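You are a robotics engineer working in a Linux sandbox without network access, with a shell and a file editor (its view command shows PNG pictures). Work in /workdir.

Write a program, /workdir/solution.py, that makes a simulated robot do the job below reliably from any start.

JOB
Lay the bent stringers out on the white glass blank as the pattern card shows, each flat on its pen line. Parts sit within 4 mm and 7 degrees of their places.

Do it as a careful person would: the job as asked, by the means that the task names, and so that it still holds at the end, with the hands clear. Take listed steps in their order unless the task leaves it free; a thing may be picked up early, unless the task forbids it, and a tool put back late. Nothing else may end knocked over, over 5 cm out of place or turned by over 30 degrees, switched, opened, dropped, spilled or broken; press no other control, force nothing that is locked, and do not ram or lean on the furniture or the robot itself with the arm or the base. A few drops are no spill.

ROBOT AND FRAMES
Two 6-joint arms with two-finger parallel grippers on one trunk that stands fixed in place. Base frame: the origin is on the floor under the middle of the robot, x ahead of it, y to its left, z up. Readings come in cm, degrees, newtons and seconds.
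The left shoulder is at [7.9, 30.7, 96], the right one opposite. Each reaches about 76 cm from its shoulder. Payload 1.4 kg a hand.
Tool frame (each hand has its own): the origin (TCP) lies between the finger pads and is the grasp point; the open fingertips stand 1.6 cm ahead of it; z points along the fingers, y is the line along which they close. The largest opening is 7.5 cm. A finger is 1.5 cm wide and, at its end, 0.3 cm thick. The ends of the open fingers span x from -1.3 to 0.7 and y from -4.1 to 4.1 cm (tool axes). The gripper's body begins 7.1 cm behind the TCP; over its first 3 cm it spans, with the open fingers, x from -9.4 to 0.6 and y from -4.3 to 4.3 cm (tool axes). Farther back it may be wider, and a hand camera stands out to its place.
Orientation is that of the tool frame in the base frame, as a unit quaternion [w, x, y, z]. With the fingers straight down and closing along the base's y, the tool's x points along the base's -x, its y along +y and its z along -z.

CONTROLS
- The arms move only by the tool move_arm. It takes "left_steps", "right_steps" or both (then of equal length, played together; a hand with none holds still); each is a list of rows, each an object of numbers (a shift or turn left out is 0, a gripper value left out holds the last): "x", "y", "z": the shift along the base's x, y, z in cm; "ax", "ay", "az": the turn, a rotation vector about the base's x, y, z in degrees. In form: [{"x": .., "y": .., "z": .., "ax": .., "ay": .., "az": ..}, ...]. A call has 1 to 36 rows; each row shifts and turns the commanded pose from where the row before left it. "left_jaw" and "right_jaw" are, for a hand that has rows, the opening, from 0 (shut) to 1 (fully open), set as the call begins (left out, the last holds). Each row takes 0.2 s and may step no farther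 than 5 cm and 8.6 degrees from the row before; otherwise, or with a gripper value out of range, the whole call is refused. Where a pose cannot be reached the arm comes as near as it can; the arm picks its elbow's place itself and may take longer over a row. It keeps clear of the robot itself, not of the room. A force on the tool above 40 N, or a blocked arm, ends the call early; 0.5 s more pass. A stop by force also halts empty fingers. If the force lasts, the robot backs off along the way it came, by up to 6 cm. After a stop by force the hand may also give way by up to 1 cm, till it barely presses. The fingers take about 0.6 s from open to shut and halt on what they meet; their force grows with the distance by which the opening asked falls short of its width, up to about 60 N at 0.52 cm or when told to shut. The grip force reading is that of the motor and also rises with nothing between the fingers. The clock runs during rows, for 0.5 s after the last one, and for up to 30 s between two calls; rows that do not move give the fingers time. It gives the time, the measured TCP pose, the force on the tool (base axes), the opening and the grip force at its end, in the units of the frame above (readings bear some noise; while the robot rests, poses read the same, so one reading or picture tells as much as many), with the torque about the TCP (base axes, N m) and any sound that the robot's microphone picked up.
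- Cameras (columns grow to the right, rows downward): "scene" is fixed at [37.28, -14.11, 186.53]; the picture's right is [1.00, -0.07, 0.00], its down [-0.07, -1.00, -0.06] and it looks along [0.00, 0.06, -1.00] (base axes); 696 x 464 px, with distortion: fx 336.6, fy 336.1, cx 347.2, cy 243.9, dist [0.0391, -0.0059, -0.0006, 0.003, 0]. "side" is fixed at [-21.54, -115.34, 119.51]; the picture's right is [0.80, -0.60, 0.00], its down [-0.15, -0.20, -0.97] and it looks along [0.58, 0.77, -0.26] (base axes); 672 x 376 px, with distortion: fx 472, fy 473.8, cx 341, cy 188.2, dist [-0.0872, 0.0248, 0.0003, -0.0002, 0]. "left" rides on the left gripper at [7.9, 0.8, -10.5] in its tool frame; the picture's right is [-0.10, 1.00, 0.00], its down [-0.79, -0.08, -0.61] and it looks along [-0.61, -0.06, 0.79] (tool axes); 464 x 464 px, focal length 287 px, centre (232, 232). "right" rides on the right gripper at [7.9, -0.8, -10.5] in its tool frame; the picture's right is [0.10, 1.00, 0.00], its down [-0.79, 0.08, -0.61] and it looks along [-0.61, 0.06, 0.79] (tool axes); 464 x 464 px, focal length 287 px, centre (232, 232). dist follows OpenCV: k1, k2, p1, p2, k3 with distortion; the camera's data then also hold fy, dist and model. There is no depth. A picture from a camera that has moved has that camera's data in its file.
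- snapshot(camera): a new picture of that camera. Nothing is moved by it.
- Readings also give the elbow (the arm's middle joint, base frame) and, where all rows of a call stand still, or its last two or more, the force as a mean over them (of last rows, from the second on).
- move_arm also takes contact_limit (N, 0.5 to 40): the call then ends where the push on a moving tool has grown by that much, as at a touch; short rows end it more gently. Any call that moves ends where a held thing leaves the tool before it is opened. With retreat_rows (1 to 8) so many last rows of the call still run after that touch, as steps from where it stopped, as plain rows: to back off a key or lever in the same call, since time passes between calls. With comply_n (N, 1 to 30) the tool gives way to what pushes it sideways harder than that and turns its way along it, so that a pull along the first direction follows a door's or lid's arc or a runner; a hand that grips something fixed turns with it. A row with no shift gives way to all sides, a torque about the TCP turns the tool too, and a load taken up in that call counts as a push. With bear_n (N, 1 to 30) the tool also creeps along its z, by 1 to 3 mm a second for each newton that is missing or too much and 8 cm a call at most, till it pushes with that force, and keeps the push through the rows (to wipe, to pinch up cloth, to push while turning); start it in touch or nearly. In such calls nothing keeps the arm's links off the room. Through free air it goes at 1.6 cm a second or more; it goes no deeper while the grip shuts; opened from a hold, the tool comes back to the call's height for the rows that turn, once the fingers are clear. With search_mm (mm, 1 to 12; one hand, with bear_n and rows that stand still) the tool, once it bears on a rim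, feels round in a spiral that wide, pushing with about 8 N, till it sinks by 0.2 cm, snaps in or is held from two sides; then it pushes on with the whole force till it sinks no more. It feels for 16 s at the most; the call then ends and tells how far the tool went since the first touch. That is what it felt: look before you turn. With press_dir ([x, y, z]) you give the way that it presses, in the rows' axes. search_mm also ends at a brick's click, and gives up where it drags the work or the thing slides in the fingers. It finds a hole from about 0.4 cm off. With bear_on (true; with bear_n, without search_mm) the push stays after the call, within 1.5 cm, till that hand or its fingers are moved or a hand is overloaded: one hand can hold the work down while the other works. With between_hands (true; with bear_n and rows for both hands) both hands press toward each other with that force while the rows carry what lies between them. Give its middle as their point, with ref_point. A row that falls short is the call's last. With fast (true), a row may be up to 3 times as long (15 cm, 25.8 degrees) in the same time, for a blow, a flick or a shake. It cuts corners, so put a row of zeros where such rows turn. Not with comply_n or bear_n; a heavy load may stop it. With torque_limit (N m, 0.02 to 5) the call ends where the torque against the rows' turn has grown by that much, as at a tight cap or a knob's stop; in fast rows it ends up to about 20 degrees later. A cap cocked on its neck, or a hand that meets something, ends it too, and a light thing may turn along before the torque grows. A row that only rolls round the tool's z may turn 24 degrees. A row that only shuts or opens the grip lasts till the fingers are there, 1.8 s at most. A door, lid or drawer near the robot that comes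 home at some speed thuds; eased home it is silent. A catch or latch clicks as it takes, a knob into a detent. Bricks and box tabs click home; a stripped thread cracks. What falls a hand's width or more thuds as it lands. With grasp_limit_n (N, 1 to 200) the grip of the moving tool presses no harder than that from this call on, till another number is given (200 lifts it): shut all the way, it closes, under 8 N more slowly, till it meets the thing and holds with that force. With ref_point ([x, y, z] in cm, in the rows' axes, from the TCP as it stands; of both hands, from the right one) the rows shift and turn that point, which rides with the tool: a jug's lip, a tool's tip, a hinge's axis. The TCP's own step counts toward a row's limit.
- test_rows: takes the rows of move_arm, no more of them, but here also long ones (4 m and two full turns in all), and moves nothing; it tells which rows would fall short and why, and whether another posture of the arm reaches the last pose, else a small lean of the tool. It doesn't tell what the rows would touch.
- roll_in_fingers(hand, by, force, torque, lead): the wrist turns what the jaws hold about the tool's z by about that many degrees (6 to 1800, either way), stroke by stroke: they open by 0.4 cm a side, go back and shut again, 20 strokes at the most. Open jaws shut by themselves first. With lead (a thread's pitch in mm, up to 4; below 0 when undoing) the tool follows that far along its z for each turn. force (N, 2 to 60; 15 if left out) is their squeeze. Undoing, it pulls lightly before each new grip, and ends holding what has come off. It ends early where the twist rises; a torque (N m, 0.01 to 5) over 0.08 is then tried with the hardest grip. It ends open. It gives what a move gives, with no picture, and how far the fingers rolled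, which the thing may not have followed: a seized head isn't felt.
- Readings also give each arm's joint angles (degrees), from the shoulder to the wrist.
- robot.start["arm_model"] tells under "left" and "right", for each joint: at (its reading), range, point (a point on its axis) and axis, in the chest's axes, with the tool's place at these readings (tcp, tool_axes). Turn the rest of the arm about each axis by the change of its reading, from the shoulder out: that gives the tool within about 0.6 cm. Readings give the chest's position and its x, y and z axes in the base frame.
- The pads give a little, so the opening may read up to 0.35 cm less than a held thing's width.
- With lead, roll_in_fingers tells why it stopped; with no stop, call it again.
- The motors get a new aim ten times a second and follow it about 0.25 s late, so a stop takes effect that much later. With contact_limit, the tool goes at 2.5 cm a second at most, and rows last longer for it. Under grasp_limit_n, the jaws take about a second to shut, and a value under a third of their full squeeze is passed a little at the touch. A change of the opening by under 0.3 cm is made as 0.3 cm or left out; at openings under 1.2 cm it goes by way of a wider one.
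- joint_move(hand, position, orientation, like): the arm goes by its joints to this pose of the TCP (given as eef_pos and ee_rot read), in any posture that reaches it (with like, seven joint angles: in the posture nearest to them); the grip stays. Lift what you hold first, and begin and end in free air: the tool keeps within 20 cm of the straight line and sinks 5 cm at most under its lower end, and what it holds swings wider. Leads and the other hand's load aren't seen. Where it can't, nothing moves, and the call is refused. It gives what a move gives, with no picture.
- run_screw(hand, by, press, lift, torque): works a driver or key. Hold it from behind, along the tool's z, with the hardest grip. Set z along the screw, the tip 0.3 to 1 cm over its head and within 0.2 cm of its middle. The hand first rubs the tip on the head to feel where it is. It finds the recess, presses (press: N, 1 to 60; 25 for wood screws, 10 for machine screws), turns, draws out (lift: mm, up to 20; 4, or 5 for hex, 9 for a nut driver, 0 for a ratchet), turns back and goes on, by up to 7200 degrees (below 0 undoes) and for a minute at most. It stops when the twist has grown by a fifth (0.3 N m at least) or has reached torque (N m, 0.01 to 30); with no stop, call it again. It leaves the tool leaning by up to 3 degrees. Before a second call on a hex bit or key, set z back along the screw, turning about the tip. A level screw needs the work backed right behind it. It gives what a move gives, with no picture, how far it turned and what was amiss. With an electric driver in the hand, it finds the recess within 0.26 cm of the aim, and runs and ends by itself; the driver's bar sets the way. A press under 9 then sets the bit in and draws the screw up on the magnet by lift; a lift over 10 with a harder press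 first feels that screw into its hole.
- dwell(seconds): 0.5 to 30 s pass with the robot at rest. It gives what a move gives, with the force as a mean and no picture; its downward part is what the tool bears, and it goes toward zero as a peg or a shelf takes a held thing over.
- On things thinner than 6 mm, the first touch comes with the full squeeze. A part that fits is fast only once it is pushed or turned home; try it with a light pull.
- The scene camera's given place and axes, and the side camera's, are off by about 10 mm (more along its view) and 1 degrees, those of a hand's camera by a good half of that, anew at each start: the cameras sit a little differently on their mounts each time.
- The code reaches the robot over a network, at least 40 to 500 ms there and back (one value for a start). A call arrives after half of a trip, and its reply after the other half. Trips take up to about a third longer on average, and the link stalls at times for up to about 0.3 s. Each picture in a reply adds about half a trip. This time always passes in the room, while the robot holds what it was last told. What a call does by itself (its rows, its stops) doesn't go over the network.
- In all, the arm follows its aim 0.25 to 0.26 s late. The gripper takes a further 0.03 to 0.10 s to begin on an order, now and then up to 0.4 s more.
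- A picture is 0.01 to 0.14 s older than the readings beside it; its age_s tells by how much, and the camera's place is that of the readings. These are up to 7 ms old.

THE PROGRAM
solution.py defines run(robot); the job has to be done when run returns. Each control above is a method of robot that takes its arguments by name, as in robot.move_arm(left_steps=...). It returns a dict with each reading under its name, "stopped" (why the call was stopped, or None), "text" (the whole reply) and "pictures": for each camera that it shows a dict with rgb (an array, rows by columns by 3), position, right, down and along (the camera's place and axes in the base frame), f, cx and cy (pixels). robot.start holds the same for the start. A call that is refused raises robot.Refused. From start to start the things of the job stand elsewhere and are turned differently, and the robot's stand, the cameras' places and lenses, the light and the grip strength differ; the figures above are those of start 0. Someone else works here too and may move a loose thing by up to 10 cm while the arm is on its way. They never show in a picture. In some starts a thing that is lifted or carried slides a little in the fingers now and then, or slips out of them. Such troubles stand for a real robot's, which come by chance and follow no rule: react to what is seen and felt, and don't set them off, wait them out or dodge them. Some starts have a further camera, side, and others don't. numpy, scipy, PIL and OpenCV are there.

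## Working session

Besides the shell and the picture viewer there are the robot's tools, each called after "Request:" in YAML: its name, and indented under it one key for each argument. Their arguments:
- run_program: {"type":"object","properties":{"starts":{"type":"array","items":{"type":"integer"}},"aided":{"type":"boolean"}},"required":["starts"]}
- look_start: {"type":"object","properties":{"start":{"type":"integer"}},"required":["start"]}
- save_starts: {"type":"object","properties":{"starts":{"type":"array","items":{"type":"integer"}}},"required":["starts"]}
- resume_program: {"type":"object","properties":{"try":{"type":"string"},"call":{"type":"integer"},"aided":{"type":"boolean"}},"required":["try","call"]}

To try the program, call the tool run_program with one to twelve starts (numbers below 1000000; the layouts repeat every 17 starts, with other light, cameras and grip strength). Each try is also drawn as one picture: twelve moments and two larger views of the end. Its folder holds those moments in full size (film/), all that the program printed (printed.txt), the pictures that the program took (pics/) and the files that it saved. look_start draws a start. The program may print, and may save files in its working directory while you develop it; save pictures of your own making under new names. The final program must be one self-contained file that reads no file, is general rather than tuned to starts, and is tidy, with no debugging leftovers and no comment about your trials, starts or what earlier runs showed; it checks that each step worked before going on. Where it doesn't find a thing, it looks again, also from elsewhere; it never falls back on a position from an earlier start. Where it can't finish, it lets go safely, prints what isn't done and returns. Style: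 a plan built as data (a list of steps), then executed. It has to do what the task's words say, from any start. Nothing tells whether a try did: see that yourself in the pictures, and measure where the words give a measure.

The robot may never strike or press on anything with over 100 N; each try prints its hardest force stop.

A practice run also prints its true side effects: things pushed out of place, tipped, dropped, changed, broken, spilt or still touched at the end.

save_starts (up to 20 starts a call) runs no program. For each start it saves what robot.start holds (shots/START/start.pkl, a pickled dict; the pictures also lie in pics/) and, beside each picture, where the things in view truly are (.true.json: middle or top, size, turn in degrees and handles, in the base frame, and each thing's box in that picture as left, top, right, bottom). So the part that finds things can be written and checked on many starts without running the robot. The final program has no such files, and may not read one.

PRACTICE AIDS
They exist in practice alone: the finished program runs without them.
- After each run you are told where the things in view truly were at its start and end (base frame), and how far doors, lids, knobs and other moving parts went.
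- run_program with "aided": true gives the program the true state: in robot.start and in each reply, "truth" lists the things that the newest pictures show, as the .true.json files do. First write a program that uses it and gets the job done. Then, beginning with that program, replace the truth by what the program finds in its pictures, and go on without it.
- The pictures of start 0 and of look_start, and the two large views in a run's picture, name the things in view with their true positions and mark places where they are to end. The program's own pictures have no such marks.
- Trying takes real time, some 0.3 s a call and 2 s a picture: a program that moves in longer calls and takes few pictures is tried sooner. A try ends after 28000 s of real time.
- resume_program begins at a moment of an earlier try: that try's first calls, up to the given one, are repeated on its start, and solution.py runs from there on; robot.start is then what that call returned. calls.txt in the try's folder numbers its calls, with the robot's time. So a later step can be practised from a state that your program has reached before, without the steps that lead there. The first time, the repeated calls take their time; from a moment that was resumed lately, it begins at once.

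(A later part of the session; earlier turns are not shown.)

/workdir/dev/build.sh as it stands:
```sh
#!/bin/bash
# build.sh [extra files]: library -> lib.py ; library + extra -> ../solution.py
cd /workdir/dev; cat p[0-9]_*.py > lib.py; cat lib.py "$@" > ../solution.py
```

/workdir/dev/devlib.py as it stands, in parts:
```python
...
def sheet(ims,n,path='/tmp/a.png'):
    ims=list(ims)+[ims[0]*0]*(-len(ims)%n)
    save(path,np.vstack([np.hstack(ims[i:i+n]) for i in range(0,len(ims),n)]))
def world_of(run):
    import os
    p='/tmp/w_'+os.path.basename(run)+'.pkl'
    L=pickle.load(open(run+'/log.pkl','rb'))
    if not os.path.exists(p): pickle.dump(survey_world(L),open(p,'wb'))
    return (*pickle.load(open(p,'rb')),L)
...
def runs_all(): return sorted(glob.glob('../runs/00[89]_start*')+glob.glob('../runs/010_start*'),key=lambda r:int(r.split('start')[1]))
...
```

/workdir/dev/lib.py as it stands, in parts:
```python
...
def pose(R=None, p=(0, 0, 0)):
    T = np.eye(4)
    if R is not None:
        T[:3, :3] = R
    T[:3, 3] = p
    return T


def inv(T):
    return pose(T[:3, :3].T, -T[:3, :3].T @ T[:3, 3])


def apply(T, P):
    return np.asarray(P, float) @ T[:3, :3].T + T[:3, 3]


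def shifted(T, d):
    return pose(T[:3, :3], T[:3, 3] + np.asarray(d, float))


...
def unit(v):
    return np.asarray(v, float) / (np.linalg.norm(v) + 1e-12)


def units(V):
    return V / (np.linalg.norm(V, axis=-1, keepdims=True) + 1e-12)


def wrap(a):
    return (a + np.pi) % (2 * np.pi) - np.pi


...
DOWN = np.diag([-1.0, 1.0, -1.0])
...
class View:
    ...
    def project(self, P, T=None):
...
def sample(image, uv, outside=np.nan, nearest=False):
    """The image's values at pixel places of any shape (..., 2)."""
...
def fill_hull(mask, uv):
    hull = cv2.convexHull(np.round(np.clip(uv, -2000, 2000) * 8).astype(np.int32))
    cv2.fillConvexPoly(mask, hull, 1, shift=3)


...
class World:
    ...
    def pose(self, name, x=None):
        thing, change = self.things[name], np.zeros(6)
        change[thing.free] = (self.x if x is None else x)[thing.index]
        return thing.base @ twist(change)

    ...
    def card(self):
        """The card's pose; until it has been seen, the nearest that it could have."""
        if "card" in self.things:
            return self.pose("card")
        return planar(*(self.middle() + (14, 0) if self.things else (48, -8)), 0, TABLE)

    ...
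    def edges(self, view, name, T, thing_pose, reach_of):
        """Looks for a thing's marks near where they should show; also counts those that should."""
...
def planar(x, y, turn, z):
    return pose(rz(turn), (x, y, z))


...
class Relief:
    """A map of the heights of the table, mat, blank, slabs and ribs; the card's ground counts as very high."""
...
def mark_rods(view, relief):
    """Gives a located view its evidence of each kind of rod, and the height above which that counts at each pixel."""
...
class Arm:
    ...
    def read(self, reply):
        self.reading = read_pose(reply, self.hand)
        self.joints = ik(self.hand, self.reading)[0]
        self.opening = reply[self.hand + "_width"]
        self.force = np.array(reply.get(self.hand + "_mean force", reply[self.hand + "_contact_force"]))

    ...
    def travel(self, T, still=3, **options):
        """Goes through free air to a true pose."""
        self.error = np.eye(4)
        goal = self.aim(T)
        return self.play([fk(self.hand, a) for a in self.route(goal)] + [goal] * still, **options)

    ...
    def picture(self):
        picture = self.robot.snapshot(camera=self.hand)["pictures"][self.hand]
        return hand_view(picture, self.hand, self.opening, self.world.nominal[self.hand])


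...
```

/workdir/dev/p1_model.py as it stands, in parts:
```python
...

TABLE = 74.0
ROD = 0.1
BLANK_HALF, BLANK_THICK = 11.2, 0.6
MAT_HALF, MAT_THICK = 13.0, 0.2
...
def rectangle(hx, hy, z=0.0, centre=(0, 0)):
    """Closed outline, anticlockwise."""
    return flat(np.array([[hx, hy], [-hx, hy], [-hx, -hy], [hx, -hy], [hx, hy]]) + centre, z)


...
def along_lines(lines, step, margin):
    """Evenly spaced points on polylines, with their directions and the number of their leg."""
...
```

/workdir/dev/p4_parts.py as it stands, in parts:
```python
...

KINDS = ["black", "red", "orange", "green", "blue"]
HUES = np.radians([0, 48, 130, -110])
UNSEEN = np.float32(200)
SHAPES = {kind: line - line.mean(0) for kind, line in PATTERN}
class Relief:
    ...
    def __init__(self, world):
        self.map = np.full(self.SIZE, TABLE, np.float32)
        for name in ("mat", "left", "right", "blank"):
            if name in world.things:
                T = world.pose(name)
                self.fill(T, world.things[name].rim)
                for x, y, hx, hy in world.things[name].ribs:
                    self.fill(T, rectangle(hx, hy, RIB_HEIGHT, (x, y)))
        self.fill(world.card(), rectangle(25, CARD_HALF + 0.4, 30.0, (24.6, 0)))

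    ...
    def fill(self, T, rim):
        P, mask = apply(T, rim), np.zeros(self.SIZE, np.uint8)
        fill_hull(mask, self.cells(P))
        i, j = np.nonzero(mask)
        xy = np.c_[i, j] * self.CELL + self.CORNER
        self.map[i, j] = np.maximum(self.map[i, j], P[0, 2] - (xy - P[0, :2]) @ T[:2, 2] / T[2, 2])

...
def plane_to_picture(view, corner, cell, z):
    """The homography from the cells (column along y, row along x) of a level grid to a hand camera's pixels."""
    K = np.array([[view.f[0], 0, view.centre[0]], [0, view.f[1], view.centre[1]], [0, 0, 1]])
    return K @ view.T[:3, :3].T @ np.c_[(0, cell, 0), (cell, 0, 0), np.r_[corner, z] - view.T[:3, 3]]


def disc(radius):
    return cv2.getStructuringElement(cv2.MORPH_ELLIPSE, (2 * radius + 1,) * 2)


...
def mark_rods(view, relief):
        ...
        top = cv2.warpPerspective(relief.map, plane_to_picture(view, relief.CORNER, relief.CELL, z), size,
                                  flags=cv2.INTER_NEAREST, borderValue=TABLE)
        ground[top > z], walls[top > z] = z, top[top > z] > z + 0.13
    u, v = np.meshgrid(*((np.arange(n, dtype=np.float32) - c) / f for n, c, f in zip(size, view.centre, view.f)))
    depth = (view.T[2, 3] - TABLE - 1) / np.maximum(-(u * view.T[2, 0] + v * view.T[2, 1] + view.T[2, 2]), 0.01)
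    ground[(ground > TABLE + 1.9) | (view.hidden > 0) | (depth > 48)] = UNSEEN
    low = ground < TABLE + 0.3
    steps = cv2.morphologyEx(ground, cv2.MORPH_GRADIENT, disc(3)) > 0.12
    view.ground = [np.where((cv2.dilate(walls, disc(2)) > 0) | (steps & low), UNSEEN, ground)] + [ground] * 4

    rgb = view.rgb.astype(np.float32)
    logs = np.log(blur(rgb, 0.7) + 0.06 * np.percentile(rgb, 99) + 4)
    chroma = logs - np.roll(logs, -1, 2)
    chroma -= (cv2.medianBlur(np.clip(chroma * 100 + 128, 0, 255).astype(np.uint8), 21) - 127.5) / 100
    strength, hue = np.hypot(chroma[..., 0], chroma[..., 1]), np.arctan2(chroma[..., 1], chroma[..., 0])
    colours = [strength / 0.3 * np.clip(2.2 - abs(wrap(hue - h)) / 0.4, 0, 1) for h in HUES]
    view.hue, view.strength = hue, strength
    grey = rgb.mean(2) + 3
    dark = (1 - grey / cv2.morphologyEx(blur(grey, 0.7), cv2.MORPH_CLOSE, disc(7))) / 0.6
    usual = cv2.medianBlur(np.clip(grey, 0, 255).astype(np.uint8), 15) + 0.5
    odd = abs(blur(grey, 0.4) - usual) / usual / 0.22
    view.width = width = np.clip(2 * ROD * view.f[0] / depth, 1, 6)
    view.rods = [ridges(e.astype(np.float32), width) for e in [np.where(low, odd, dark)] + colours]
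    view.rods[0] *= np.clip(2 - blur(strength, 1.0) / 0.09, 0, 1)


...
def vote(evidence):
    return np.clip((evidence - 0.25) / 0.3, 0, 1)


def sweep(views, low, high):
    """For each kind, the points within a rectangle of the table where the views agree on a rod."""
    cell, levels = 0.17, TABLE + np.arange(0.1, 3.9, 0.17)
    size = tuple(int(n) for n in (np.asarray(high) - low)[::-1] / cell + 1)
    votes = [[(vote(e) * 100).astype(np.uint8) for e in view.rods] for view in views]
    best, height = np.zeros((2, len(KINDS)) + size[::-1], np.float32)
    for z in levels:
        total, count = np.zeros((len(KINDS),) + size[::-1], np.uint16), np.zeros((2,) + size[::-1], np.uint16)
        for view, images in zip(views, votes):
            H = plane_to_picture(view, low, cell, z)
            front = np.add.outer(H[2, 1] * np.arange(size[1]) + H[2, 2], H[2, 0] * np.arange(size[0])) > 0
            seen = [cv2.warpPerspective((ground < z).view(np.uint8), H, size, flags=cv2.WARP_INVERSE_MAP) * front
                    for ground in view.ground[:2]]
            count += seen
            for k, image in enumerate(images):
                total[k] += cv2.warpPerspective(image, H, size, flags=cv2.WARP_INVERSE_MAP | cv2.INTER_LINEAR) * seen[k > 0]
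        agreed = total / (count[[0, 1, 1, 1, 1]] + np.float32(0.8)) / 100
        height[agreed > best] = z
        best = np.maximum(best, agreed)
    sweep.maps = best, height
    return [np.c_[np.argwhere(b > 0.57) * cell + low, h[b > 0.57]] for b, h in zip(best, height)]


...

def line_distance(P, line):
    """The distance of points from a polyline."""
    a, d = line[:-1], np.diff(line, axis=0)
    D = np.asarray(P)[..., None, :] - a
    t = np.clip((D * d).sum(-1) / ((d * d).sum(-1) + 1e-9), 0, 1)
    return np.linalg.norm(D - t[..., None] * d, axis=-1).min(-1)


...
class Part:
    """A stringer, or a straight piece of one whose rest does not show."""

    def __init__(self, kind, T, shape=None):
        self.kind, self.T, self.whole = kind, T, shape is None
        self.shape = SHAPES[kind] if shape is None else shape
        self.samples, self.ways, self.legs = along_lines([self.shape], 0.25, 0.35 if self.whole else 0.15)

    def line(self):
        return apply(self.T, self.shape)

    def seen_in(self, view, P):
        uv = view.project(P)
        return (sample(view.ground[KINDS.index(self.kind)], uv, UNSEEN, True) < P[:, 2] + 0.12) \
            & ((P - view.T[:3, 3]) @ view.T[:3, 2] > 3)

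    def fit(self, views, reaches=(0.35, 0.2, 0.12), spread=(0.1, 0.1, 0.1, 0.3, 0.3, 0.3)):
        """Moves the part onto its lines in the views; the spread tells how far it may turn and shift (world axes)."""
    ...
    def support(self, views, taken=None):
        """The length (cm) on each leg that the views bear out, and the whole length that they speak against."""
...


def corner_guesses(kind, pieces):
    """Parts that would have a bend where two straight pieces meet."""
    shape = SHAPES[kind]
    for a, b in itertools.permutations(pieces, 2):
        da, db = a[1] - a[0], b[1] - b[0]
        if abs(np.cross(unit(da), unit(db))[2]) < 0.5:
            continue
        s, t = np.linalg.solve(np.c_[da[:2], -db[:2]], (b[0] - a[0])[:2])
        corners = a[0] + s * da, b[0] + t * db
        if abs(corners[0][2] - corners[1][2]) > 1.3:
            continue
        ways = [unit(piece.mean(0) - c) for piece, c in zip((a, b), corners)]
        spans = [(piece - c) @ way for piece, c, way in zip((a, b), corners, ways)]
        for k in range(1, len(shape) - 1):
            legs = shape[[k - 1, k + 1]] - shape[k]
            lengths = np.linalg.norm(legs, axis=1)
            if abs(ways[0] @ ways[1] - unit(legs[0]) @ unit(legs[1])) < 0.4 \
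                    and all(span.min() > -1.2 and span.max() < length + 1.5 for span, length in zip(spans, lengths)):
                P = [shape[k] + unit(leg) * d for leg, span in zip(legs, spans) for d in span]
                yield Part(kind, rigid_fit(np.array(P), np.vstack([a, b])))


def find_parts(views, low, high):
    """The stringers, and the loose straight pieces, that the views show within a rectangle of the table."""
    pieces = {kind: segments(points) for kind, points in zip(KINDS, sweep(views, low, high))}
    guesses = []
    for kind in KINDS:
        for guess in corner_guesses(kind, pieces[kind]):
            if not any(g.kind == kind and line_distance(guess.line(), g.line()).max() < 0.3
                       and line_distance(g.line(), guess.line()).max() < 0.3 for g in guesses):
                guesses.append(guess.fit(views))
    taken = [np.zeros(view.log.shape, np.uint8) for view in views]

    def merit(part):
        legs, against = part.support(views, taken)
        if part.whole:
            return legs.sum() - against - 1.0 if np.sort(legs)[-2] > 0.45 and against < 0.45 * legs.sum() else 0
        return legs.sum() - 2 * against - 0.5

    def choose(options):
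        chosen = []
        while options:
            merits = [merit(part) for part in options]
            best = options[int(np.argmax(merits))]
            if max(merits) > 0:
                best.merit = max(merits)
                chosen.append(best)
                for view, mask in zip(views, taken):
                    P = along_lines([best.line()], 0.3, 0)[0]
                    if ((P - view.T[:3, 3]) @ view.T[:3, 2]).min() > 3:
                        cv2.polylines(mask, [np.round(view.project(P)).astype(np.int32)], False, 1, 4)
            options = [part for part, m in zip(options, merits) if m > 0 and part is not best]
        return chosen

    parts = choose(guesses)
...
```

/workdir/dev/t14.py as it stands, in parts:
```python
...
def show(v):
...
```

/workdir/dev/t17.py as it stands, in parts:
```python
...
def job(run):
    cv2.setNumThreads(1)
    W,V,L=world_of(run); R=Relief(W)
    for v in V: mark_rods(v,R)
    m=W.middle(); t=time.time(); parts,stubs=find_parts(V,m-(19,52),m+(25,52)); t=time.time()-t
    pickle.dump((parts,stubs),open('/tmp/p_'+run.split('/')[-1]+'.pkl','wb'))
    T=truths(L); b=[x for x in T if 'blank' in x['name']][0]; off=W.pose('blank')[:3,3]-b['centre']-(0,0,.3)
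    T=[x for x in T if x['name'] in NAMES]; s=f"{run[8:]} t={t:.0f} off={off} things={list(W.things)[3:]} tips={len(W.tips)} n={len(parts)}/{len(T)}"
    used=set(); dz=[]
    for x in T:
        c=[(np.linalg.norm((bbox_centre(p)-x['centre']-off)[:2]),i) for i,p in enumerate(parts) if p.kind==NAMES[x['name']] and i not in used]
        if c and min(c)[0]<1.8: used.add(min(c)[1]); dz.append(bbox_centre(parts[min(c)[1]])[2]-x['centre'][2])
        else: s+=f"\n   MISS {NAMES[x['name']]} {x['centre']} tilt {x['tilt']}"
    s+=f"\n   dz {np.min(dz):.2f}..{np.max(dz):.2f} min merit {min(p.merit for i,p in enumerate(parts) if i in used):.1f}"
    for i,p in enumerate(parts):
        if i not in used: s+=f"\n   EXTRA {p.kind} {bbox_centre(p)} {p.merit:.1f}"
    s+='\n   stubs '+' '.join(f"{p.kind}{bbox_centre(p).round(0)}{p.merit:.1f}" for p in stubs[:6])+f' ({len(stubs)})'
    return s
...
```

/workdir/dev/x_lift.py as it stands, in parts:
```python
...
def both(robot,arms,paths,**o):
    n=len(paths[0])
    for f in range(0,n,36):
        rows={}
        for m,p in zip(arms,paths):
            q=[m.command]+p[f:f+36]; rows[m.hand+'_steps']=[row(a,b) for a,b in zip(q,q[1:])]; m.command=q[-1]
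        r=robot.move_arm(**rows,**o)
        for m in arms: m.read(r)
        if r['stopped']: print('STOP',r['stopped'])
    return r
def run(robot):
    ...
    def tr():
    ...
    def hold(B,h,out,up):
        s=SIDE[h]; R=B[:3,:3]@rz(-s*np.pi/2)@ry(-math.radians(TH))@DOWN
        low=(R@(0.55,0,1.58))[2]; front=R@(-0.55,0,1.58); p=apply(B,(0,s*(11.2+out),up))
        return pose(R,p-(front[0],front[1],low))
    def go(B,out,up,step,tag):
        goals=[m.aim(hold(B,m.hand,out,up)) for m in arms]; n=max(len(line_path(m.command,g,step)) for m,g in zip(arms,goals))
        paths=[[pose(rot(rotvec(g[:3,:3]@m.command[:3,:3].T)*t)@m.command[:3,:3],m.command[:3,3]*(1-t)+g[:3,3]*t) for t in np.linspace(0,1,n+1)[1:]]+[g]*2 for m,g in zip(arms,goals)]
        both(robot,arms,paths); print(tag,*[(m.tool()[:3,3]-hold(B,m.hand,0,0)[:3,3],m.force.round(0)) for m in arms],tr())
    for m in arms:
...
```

```bash
cd /workdir/dev && python - <<'E'
s=open('x_lift.py').read()
a=s.index("    for m in arms:\n        T=hold")
s=s[:a]+'''    global TH,SQ
    for TH,SQ in ((20,3.2),(10,3.2),(-12,3.2)):
        print('TH',TH)
        for m in arms:
            T=hold(B,m.hand,1,5); print(ik(m.hand,T)[1],np.degrees(ik(m.hand,T)[0])); m.travel(T,opening=7.5)
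        go(B,1,-.3,1,'down'); go(B,-SQ,-.3,.4,'squeeze'); ims+=[m.picture().rgb for m in arms]
        go(shifted(B,(0,0,3.0)),-SQ,0,.4,'lift'); ims+=[m.picture().rgb for m in arms]
        go(shifted(B,(-3,8,3.0)),-SQ,0,1,'carry')
        go(shifted(B,(0,0,3.0)),-SQ,0,1,'back'); go(B,-SQ,0,.4,'set'); go(B,1,.2,.4,'free'); go(B,1,6,1.5,'up')
    sheet([cv2.resize(i,(348,348),interpolation=cv2.INTER_AREA) for i in ims],4,'sheet.png')
'''
s=s.replace('''        s=SIDE[h]; R=''','''        s=SIDE[h]
        if TH<0:
            R=B[:3,:3]@rx(s*math.radians(TH))@DOWN; return pose(R,apply(B,(0,s*(11.2+out),up))-R@(0,s*3.75,1.58))
        R=''')
s=s.replace("print(tag,*[","(tag in('squeeze','lift','carry','up')) and print(tag,*[")
open('x_lift.py','w').write(s)
E
cp x_lift.py ../solution.py
```

```text
(no output)
```

Request:
resume_program:
  try: "009_start2"
  call: 65
  aided: true

```text
start 2: the program ran to its end; ended at 212 s after 54 calls; force stops 0; side effects: none; picture: runs/014_start2/film.png
truly, at the start (base frame, cm): white glass blank middle [49.2, 0.0, 74.6], turned -5.0 degrees; long corner stringer middle [56.7, 32.3, 75.8], turned 177.0 degrees; long corner stringer middle [53.4, 39.4, 75.0], turned 134.0 degrees; long corner stringer middle [59.0, 30.5, 75.8], turned -52.0 degrees; hook stringer middle [43.6, 20.6, 75.8], turned -97.0 degrees; hook stringer middle [51.6, 19.7, 75.8], turned -97.0 degrees; short corner stringer middle [35.6, -24.1, 75.1], turned 6.0 degrees; short corner stringer middle [41.4, -32.2, 75.4], turned -92.0 degrees; short corner stringer middle [54.5, -27.3, 75.8], turned -55.0 degrees; square loop stringer middle [53.4, -15.1, 74.3], turned -157.0 degrees; square loop stringer middle [57.4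, -14.8, 74.4], turned -176.0 degrees; zigzag stringer middle [48.4, -38.0, 75.8], turned -100.0 degrees; zigzag stringer middle [53.1, -38.8, 75.8], turned -100.0 degrees; ribbed cooling slab middle [45.8, -32.5, 74.8], turned -100.0 degrees; ribbed cooling slab middle [50.2, 26.8, 74.8], turned -97.0 degrees
truly, at the end (base frame, cm): white glass blank middle [49.2, 2.4, 74.6], turned -8.0 degrees; hook stringer middle [43.6, 20.6, 75.8], turned -97.0 degrees; hook stringer middle [51.6, 19.7, 75.8], turned -97.0 degrees; short corner stringer middle [42.4, -9.3, 74.3], turned -164.0 degrees; short corner stringer middle [35.6, -24.1, 75.1], turned 6.0 degrees; short corner stringer middle [41.4, -32.2, 75.4], turned -92.0 degrees; short corner stringer middle [54.5, -27.3, 75.8], turned -55.0 degrees; square loop stringer middle [53.4, -15.1, 74.3], turned -157.0 degrees; square loop stringer middle [57.4, -14.8, 74.4], turned -176.0 degrees; zigzag stringer middle [48.4, -38.0, 75.8], turned -100.0 degrees; zigzag stringer middle [53.1, -38.8, 75.8], turned -100.0 degrees; ribbed cooling slab middle [50.2, 26.8, 74.8], turned -97.0 degrees; pattern card middle [71.8, -2.6, 88.3], turned -89.0 degrees; ribbed cooling slab middle [45.8, -32.5, 74.8], turned -100.0 degrees
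TH 20
0.5094856419184544 [-18.98  49.99 -18.7  -36.38 -19.37 -74.98]
0.7315276119925079 [ 19.97  43.59  -6.96 -45.31  18.09  63.81]
squeeze (array([-0.2 , -0.66, -0.  ]), array([-4., 12.,  6.])) (array([-0.51,  0.44, -0.03]), array([ -5., -13.,   8.])) ([49.2, -0.1, 74.7], -5.0, 0)
lift (array([-0.27, -3.01, -0.28]), array([ 1.,  0., -3.])) (array([ 0.21,  2.98, -0.25]), array([ 1., -0., -3.])) ([49.2, 0.9, 74.6], -6.0, 1)
carry (array([-0.61, -3.03, -0.04]), array([ 5., -2., -1.])) (array([-0.07,  3.28,  0.31]), array([-6., -3.,  1.])) ([49.2, 0.9, 74.6], -6.0, 1)
up (array([-0.17,  0.85,  5.84]), array([ 0., -1., -2.])) (array([-0.31, -0.77,  5.78]), array([ 1.,  1., -2.])) ([49.2, 0.9, 74.6], -6.0, 1)
TH 10
0.41932377619563116 [-22.75  52.92 -24.13 -31.89  -9.51 -71.83]
0.5783279035455752 [ 23.64  47.9  -14.84 -37.86   8.78  61.16]
squeeze (array([-0.59, -1.46,  0.45]), array([-5.,  7.,  7.])) (array([-0.24,  1.24,  0.07]), array([ -6., -10.,   3.])) ([49.2, 1.1, 74.7], -6.0, 1)
lift (array([-0.33, -2.97, -0.18]), array([ 0., -0., -2.])) (array([ 0.16,  3.05, -0.21]), array([ 1.,  0., -2.])) ([49.2, 2.3, 74.6], -8.0, 1)
carry (array([-0.63, -3.06, -0.01]), array([ 4., -2., -1.])) (array([0.14, 3.4 , 0.23]), array([-6., -5.,  0.])) ([49.2, 2.3, 74.6], -8.0, 1)
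up (array([-0.19,  0.9 ,  5.94]), array([ 0., -0., -2.])) (array([-0.47, -0.86,  5.76]), array([ 0.,  1., -2.])) ([49.2, 2.4, 74.6], -8.0, 1)
TH -12
0.11032568768104455 [-20.46  66.5  -49.68 -20.1  -11.55  15.96]
0.3043149747295786 [ 20.45  57.34 -31.96 -30.58  10.84 -25.78]
squeeze (array([-0.56, -1.58,  0.41]), array([0., 5., 9.])) (array([-0.17,  2.2 ,  0.01]), array([-7., -6.,  4.])) ([49.2, 2.3, 74.6], -8.0, 1)
lift (array([-0.27, -2.96,  0.31]), array([-1.,  1.,  2.])) (array([ 0.14,  3.06, -0.26]), array([-0., -1., -2.])) ([49.3, 2.3, 74.6], -8.0, 1)
carry (array([-0.55, -2.9 , -0.  ]), array([ 6., -1., -1.])) (array([0.18, 3.4 , 0.31]), array([-6., -5.,  0.])) ([49.3, 2.3, 74.6], -8.0, 1)
up (array([0.07, 0.81, 6.24]), array([-3.,  1., -1.])) (array([-0.41, -0.74,  5.78]), array([ 1.,  1., -2.])) ([49.2, 2.4, 74.6], -8.0, 1)
```

View /workdir/runs/014_start2/sheet.png

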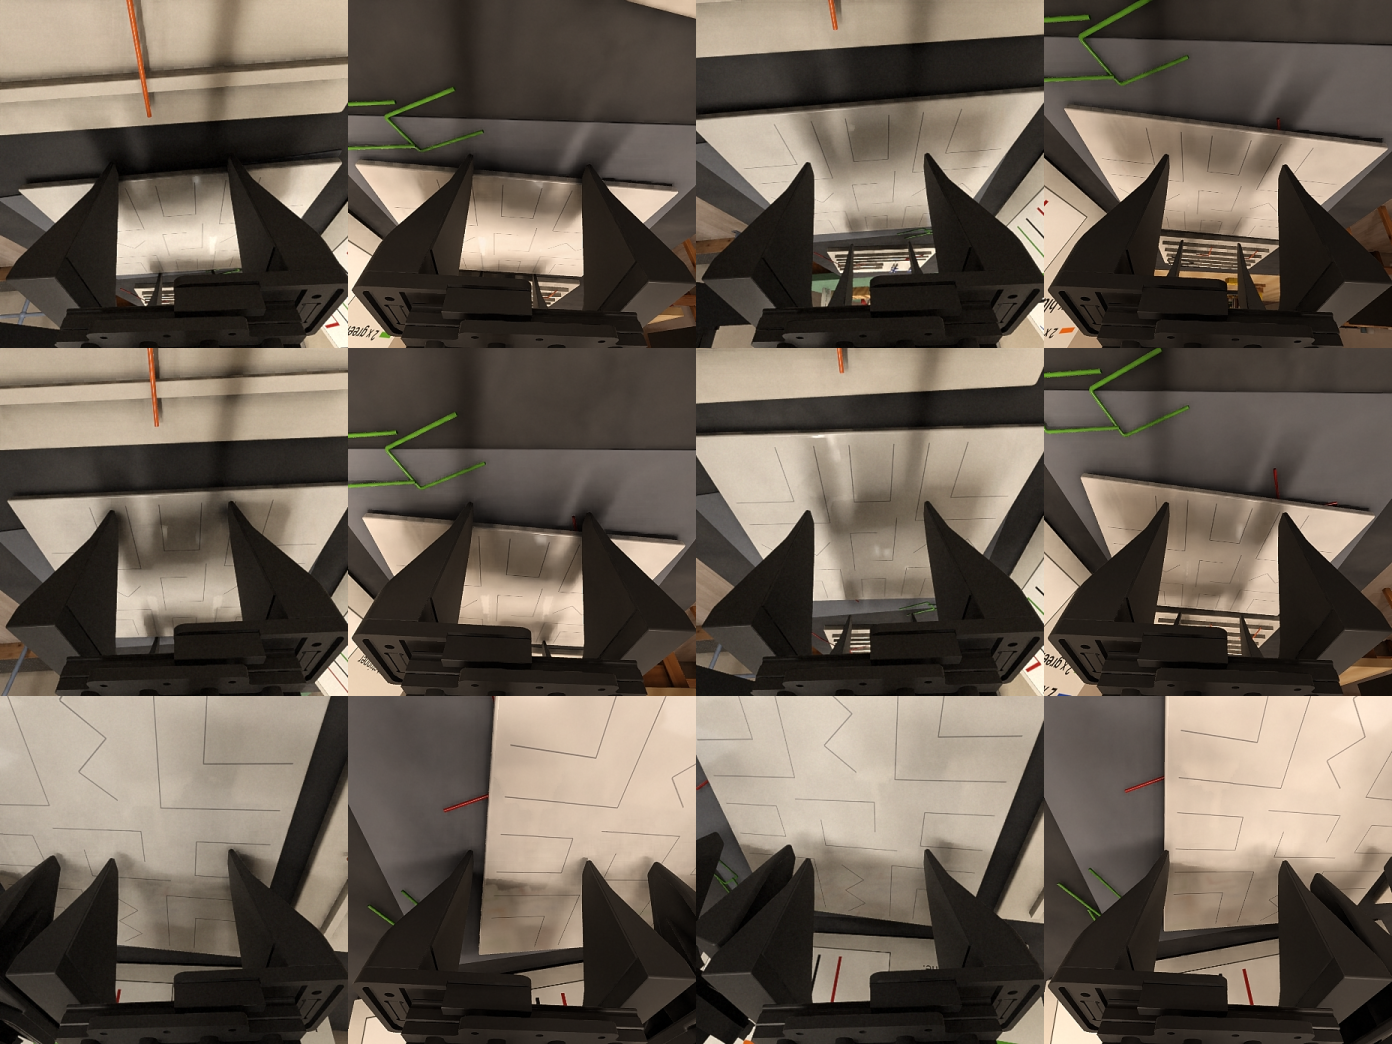

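```bash
cd /workdir/dev && python - <<'E'
s=open('x_lift.py').read()
s=s.replace("for TH,SQ in ((20,3.2),(10,3.2),(-12,3.2)):\n","for TH,SQ in ((-14,3.2),(-24,3.2)):\n        c,y,_=tr(); B=planar(c[0],c[1],math.radians(y),74.2)\n")
s=s.replace("go(shifted(B,(-3,8,3.0)),-SQ,0,1,'carry')","go(shifted(B,(-8,0,3.0)),-SQ,0,1,'carry')")
open('x_lift.py','w').write(s)
E
cp x_lift.py ../solution.py
```

```text
(no output)
```

Request:
resume_program:
  try: "009_start2"
  call: 65
  aided: true

```text
start 2: the program ran to its end; ended at 182 s after 38 calls; force stops 0; side effects: none; picture: runs/015_start2/film.png
truly, at the start (base frame, cm): white glass blank middle [49.2, 0.0, 74.6], turned -5.0 degrees; long corner stringer middle [56.7, 32.3, 75.8], turned 177.0 degrees; long corner stringer middle [53.4, 39.4, 75.0], turned 134.0 degrees; long corner stringer middle [59.0, 30.5, 75.8], turned -52.0 degrees; hook stringer middle [43.6, 20.6, 75.8], turned -97.0 degrees; hook stringer middle [51.6, 19.7, 75.8], turned -97.0 degrees; short corner stringer middle [35.6, -24.1, 75.1], turned 6.0 degrees; short corner stringer middle [41.4, -32.2, 75.4], turned -92.0 degrees; short corner stringer middle [54.5, -27.3, 75.8], turned -55.0 degrees; square loop stringer middle [53.4, -15.1, 74.3], turned -157.0 degrees; square loop stringer middle [57.4, -14.8, 74.4], turned -176.0 degrees; zigzag stringer middle [48.4, -38.0, 75.8], turned -100.0 degrees; zigzag stringer middle [53.1, -38.8, 75.8], turned -100.0 degrees; ribbed cooling slab middle [45.8, -32.5, 74.8], turned -100.0 degrees; ribbed cooling slab middle [50.2, 26.8, 74.8], turned -97.0 degrees
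truly, at the end (base frame, cm): white glass blank middle [47.4, -0.3, 74.7], turned -3.0 degrees; hook stringer middle [51.6, 19.7, 75.8], turned -97.0 degrees; short corner stringer middle [35.6, -24.1, 75.1], turned 6.0 degrees; short corner stringer middle [41.4, -32.2, 75.4], turned -92.0 degrees; short corner stringer middle [54.5, -27.3, 75.8], turned -55.0 degrees; square loop stringer middle [53.4, -15.1, 74.3], turned -157.0 degrees; square loop stringer middle [57.4, -14.8, 74.4], turned -176.0 degrees; zigzag stringer middle [48.4, -38.0, 75.8], turned -100.0 degrees; zigzag stringer middle [53.1, -38.8, 75.8], turned -100.0 degrees; ribbed cooling slab middle [50.2, 26.8, 74.8], turned -97.0 degrees; ribbed cooling slab middle [45.8, -32.5, 74.8], turned -100.0 degrees; pattern card middle [71.8, -2.6, 88.3], turned -89.0 degrees
TH -14
0.11974116456040747 [-19.73  65.95 -48.56 -21.02 -13.53  15.16]
0.3312942411697742 [ 19.77  56.35 -30.01 -32.3   12.69 -25.44]
squeeze (array([-0.24, -0.9 , -0.28]), array([-5., 11.,  3.])) (array([-0.53,  0.87, -0.21]), array([ -7., -11.,   5.])) ([49.2, 0.0, 74.6], -5.0, 1)
lift (array([-0.23, -0.77, -0.36]), array([-0.,  9., -2.])) (array([-0.48,  0.9 , -0.95]), array([-1., -8., -6.])) ([49.4, -0.1, 77.1], -6.0, 4)
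carry (array([-0.62, -2.9 , -0.06]), array([ 6., -2., -1.])) (array([-0.03,  2.96, -0.13]), array([ 4.,  2., -1.])) ([47.6, -0.4, 74.7], -2.0, 1)
up (array([-0.18,  0.87,  5.73]), array([ 1., -1., -2.])) (array([-0.36, -0.72,  5.69]), array([ 1.,  1., -2.])) ([47.6, -0.4, 74.7], -2.0, 1)
TH -24
0.3941317970894369 [-17.17  54.62 -25.75 -35.51 -23.11  16.53]
0.5176335124096795 [ 16.29  50.62 -18.23 -40.35  22.72 -19.89]
squeeze (array([-0.23, -1.05, -0.46]), array([-6., 11.,  5.])) (array([-0.44,  0.81, -0.31]), array([ -6., -12.,   9.])) ([47.6, -0.5, 74.7], -2.0, 1)
lift (array([-0.44, -0.99, -1.16]), array([ 1.,  7., -6.])) (array([-0.6 ,  0.88, -1.38]), array([ 0., -8., -7.])) ([47.3, -0.4, 76.5], -2.0, 1)
carry (array([-0.81, -0.85, -0.92]), array([ 6.,  5., -5.])) (array([-1.06,  0.82, -1.05]), array([ 5., -5., -5.])) ([38.9, -0.4, 76.8], -2.0, 1)
up (array([-0.01,  1.09,  5.83]), array([ 1., -1., -2.])) (array([-0.46, -0.78,  5.86]), array([ 0.,  1., -2.])) ([47.4, -0.3, 74.7], -3.0, 1)
```

```bash
cd /workdir/dev
export OMP_NUM_THREADS=1 OPENBLAS_NUM_THREADS=1; cat > t31.py <<'E'
from devlib import *
rows=[]
for s,c,k in (('0',(51.5,-50,75.8),4),('0',(51,-46,75.5),1),('5',(35.8,-11.5,74.9),3),('5',(40.9,18.5,75.8),2),('5',(48.5,-38,75.8),4),('9',(51,-48,75.8),4),('14',(41.8,5.6,74.5),0)):
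    W,V,L=world_of([r for r in runs_all() if r.endswith('start'+s)][0]); R=Relief(W); c=np.array(c); ims=[]
    vs=[v for v in V if sample(v.hidden,v.project(c[None]),1,True)[0]==0 and (c-v.T[:3,3])@v.T[:3,2]>3]
    vs.sort(key=lambda v:np.linalg.norm(v.T[:3,3]-c)); print(s,len(vs),[round(np.linalg.norm(v.T[:3,3]-c)) for v in vs])
    for v in (vs*4)[:4]:
        mark_rods(v,R); T=pose(None,c); g=(np.arange(170)+.5)/13-6.5; X,Y=np.meshgrid(g,-g); uv=v.project(apply(T,np.stack([X,Y,X*0],-1)))
        ims+=[sample(v.rgb,uv,0),np.dstack([(sample(v.rods[k],uv,0).clip(0,1)*255).astype(np.uint8)]*3)]
    rows+=ims
sheet(rows,8)
E
python t31.py
```

```text
0 7 [22, 23, 24, 28, 32, 46, 56]
0 9 [21, 24, 25, 26, 31, 32, 34, 43, 52]
5 8 [23, 26, 26, 28, 29, 32, 33, 34]
5 7 [22, 27, 28, 28, 31, 39, 39]
5 9 [23, 24, 25, 28, 29, 33, 33, 38, 52]
9 10 [23, 25, 28, 29, 29, 34, 36, 38, 47, 54]
14 7 [24, 24, 26, 26, 30, 32, 43]
```

View /tmp/a.png

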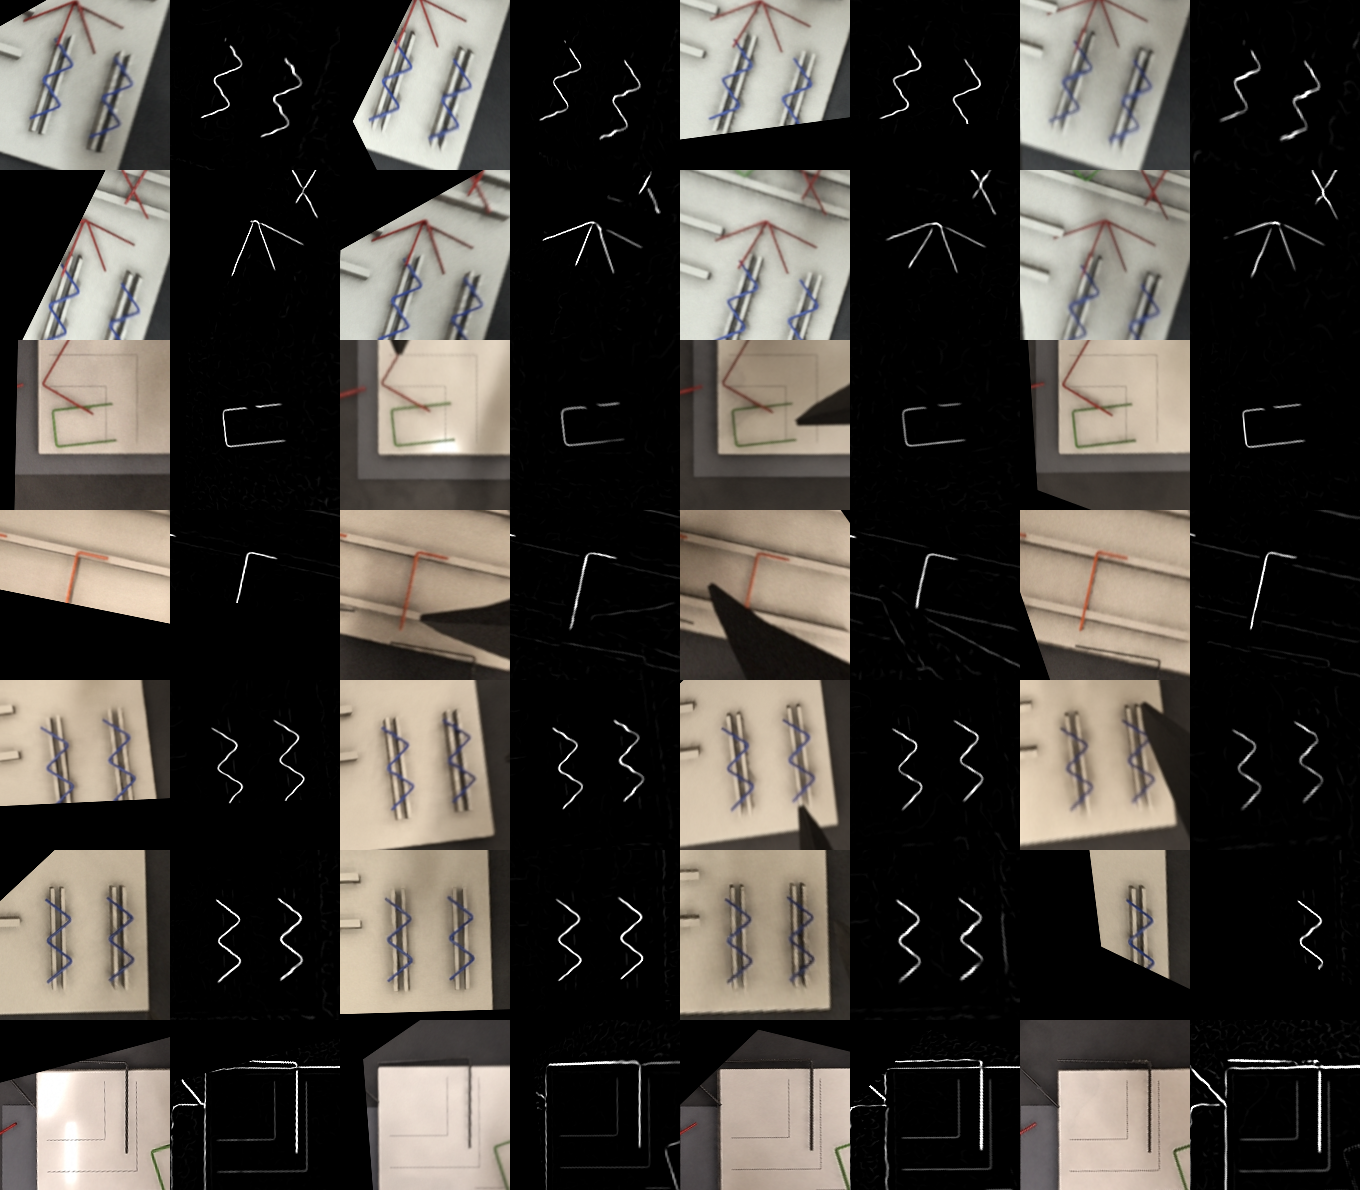

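```bash
cd /workdir/dev && cp p4_parts.py old_p4.txt && python - <<'E'
s=open('p4_parts.py').read()
s=s.replace('''KINDS = ["black", "red", "orange", "green", "blue"]
HUES = np.radians([0, 48, 130, -110])
''','''CHANNEL = {"black": 0, "red": 1, "orange": 1, "green": 2, "blue": 3}
COLOURS = [(0.4, 0.9, 0.26), (2.27, 0.5, 0.18), (-1.92, 0.5, 0.22)]    # hue, its range, usual strength
''')
s=s.replace('''        self.fill(world.card(), rectangle(25''','''        self.table = world.pose("mat") if "mat" in world.things else None
        self.fill(world.card(), rectangle(25''')
s=s.replace('''    view.ground = [np.where((cv2.dilate(walls, disc(2)) > 0) | (steps & low), UNSEEN, ground)] + [ground] * 4
''','''    if relief.table is not None:
        walls[~table_mask(view, relief.table)] = 1
    view.ground = [np.where((cv2.dilate(walls, disc(2)) > 0) | (steps & low), UNSEEN, ground)] + [ground] * 3
''')
s=s.replace('''    colours = [strength / 0.3 * np.clip(2.2 - abs(wrap(hue - h)) / 0.4, 0, 1) for h in HUES]
    view.hue, view.strength = hue, strength
''','''    colours = [strength / usual * np.clip(1 + (span - abs(wrap(hue - h))) / 0.4, 0, 1) for h, span, usual in COLOURS]
''')
s=s.replace("view.width = width = ","width = ")
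s=s.replace('''def disc(radius):''','''def table_mask(view, mat):
    """The pixels that show the table's top, short of its edges."""
    P = apply(mat, np.stack(np.meshgrid(np.linspace(-TABLE_FRONT + 0.3, 30, 30), np.linspace(-54, 54, 60), -MAT_THICK), -1))
    P, mask = P.reshape(-1, 3), np.zeros(view.log.shape, np.uint8)
    fill_hull(mask, view.project(P[(P - view.T[:3, 3]) @ view.T[:3, 2] > 5]))
    return mask > 0


def disc(radius):''')
a=s.index("def sweep("); b=s.index("def line_distance")
s=s[:a]+'''class Sweep:
    """For each colour, how well the views agree on a rod at each point above a rectangle of the table."""

    CELL, LEVELS, DOUBT = 0.17, 24, 0.25

    def __init__(self, views, low, high):
        self.origin = np.r_[low, TABLE + 0.1]
        rows, columns = ((np.asarray(high) - low) / self.CELL + 1).astype(int)
        votes = [[(vote(e) * 100).astype(np.uint8) for e in view.rods] for view in views]
        self.agreed = np.zeros((4, rows, columns, self.LEVELS), np.float32)
        for level in range(self.LEVELS):
            z = self.origin[2] + level * self.CELL
            total, count = np.zeros((2, 4, rows, columns), np.uint16)
            for view, images in zip(views, votes):
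                H = plane_to_picture(view, low, self.CELL, z)
                front = np.add.outer(H[2, 1] * np.arange(rows) + H[2, 2], H[2, 0] * np.arange(columns)) > 0
                seen = [cv2.warpPerspective((ground < z).view(np.uint8), H, (columns, rows), flags=cv2.WARP_INVERSE_MAP) * front
                        for ground in view.ground[:2]]
                for k, image in enumerate(images):
                    count[k] += seen[k > 0]
                    total[k] += seen[k > 0] * cv2.warpPerspective(image, H, (columns, rows),
                                                                  flags=cv2.WARP_INVERSE_MAP | cv2.INTER_LINEAR)
            self.agreed[..., level] = (total / 100 + self.DOUBT) / (count + 1)

    def cloud(self, channel):
        """The points at which the views agree best."""
        agreed = self.agreed[channel]
        found = agreed.max(2) > 0.56
        return np.c_[np.argwhere(found), agreed[found].argmax(1)] * self.CELL + self.origin

    def guesses(self, kind, count=40):
        """Parts laid through random triples of the cloud's points, two on one leg and one on the next; the best ones."""
        cloud, shape, random = self.cloud(CHANNEL[kind]), SHAPES[kind], np.random.default_rng(0)
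        if len(cloud) < 12:
            return []
        cloud = random.permutation(cloud)[:3000]
        near = cKDTree(cloud).query(cloud, 220, distance_upper_bound=5.5)[1]
        first = np.arange(min(150 * len(cloud), 150000)) % len(cloud)
        a, b, c = cloud[first], *cloud[near[first, random.integers((near < len(cloud)).sum(1)[first], size=(2, len(first)))]]
        u = units(b - a)
        along = ((c - a) * u).sum(1, keepdims=True)
        v = c - a - along * u
        across = np.linalg.norm(v, axis=1, keepdims=True)
        axes = np.stack([u, units(v), np.cross(u, units(v))], 2)
        usable = (np.linalg.norm(b - a, axis=1) > 1) & (across[:, 0] > 0.8) & (abs(axes[:, 2, 2]) > 0.6)
        agreed = np.pad(self.agreed[CHANNEL[kind]], 1, constant_values=self.DOUBT)
        samples = along_lines([shape], 0.3, 0.2)[0]
        bends = list(itertools.product(range(1, len(shape) - 1), (1, -1)))
        found = []
        for n, (k, order) in enumerate(bends):
            x, leg = unit(shape[k + order] - shape[k]), unit(shape[k - order] - shape[k])
            y = unit(leg - (leg @ x) * x)
            bend = inv(pose(np.c_[x, y, np.cross(x, y)], shape[k]))
            corners = a + u * (along - across * (leg @ x) / (leg @ y))
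            some = np.flatnonzero(usable & (((a - corners) * u).sum(1) > 0))[n::len(bends)]
            P = corners[some, None] + apply(bend, samples) @ axes[some].transpose(0, 2, 1)
            cells = np.clip(np.round((P - self.origin) / self.CELL).astype(int) + 1, 0, np.array(agreed.shape) - 1)
            scores = agreed[tuple(cells.T)].mean(0)
            found += [(scores[i], pose(axes[some[i]], corners[some[i]]) @ bend, P[i])
                      for i in np.argsort(-scores)[:3000] if scores[i] > 0.38]
        found.sort(key=lambda guess: -guess[0])
        P, left, parts = np.array([guess[2] for guess in found]), np.arange(len(found)), []
        while len(left) and len(parts) < count:
            parts.append(Part(kind, found[left[0]][1]))
            left = left[line_distance(P[left, ::2], parts[-1].line()).max(1) > 0.9]
        return parts


'''+s[b:]
s=s.replace('''    """A stringer, or a straight piece of one whose rest does not show."""

    def __init__(self, kind, T, shape=None):
        self.kind, self.T, self.whole = kind, T, shape is None
        self.shape = SHAPES[kind] if shape is None else shape
        self.samples, self.ways, self.legs = along_lines([self.shape], 0.25, 0.35 if self.whole else 0.15)
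''','''    """A stringer and where it lies."""

    def __init__(self, kind, T):
        self.kind, self.T, self.shape = kind, T, SHAPES[kind]
        self.samples, self.ways, self.legs = along_lines([self.shape], 0.25, 0.35)
''')
s=s.replace("KINDS.index(self.kind)","CHANNEL[self.kind]")
a=s.index("def corner_guesses")
s=s[:a]+'''def find_parts(views, low, high):
    """The stringers that the views show within a rectangle of the table; those that show only one leg come last."""
    sweep = Sweep(views, low, high)
    taken = [np.zeros(view.log.shape, np.uint8) for view in views]
    options = [guess.fit(views) for kind in SHAPES for guess in sweep.guesses(kind)]

    def merit(part):
        legs, against = part.support(views, taken)
        part.sure = np.sort(legs)[-2] > 0.7 and against < 0.3 * legs.sum()
        part.merit = legs.sum() - 1.5 * against
        return part.merit + 2 * part.sure - 2.5

    chosen = []
    while options:
        merits = [merit(part) for part in options]
        best = options[int(np.argmax(merits))]
        if max(merits) > 0:
            chosen.append(best)
            for view, mask in zip(views, taken):
                P = along_lines([best.line()], 0.3, 0)[0]
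                if ((P - view.T[:3, 3]) @ view.T[:3, 2]).min() > 3:
                    cv2.polylines(mask, [np.round(view.project(P)).astype(np.int32)], False, 1, 4)
        options = [part for part, m in zip(options, merits) if m > 0 and part is not best]
    return chosen
'''
open('p4_parts.py','w').write(s)
s=open('p1_model.py').read()
s=s.replace("TABLE = 74.0\n","TABLE, TABLE_FRONT = 74.0, 18.3\n"); open('p1_model.py','w').write(s)
s=open('t17.py').read()
s=s.replace("parts,stubs=find_parts(V,m-(19,52),m+(25,52));","parts=find_parts(V,m-(21,54),m+(26,54)); stubs=[p for p in parts if not p.sure]; parts=[p for p in parts if p.sure];")
s=s.replace(" off={off} things={list(W.things)[3:]} tips={len(W.tips)}","").replace('s+=f"\\n   dz','s+=f"  dz').replace("s+='\\n   stubs '","s+='  unsure '")
open('t17.py','w').write(s)
E
export OMP_NUM_THREADS=1 OPENBLAS_NUM_THREADS=1; ./build.sh; python t17.py
```

```text
009_start0 t=8 n=13/14
   MISS red [52.3, -46.4, 75.6] tilt 14  dz -0.04..0.15 min merit 6.7  unsure black[ 27. -50.  74.]3.1 black[ 27. -57.  74.]3.1 (2)
009_start1 t=8 n=12/12  dz -0.04..0.18 min merit 7.5  unsure black[ 27. -36.  79.]2.9 (1)
009_start2 t=8 n=12/12  dz -0.01..0.12 min merit 7.8  unsure orange[ 49. -25.  76.]3.5 black[ 27. -40.  74.]2.9 black[26. 41. 76.]2.7 (3)
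009_start3 t=8 n=14/14  dz -0.06..0.15 min merit 7.2  unsure black[ 22. -56.  73.]2.9 black[ 21. -49.  76.]3.1 (2)
009_start4 t=8 n=14/14  dz -0.05..0.20 min merit 7.8  unsure black[ 17. -48.  75.]3.2 black[ 16. -41.  75.]3.1 (2)
009_start5 t=7 n=13/14
   MISS black [41.5, 10.8, 75.0] tilt 2
   MISS blue [46.4, -38.3, 75.8] tilt 0  dz -0.13..0.20 min merit 6.4
   EXTRA black [ 21.7  -46.46  75.13] 3.8  unsure black[ 22. -40.  76.]3.1 (1)
009_start6 t=9 n=16/14  dz -0.07..0.24 min merit 6.9
   EXTRA red [69.46 50.44 79.28] 4.0
   EXTRA red [31.88 51.92 76.44] 4.0  unsure black[ 26. -45.  77.]3.3 black[ 27. -39.  75.]3.1 (2)
009_start7 t=8 n=14/14  dz -0.18..0.25 min merit 7.6  unsure  (0)
008_start8 t=7 n=11/11  dz -0.10..0.13 min merit 7.3  unsure orange[30.  7. 76.]3.7 black[ 11. -51.  74.]3.3 black[ 11. -56.  78.]3.1 (3)
010_start9 t=9 n=14/13  dz -0.04..0.17 min merit 5.5
   EXTRA green [ 29.34 -67.38  76.27] 3.6  unsure black[23. 22. 79.]3.7 black[22. 30. 76.]3.1 (2)
010_start10 t=8 n=12/13
   MISS black [47.2, 2.3, 74.2] tilt 2  dz -0.03..0.17 min merit 7.0  unsure black[47.  4. 73.]4.1 black[31. 17. 72.]3.1 (2)
010_start11 t=8 n=13/14
   MISS blue [52.6, -42.7, 75.8] tilt 0  dz -0.11..0.14 min merit 6.6  unsure blue[ 53. -44.  76.]3.0 (1)
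010_start12 t=8 n=14/14  dz -0.07..0.10 min merit 7.8  unsure  (0)
008_start13 t=8 n=14/14  dz -0.02..0.20 min merit 7.6  unsure black[ 23. -44.  79.]3.6 black[ 23. -37.  80.]3.1 (2)
010_start14 t=8 n=14/14
   MISS black [41.8, 5.6, 74.5] tilt 7  dz -0.20..0.20 min merit 6.1
   EXTRA red [33.08 44.45 78.75] 4.0  unsure  (0)
010_start15 t=8 n=13/14
   MISS black [19.4, 13.7, 74.7] tilt 10  dz -0.07..0.13 min merit 7.8  unsure  (0)
010_start16 t=8 n=14/14  dz -0.07..0.22 min merit 7.6  unsure black[ 17. -51.  77.]3.2 black[ 17. -45.  77.]3.1 (2)
```

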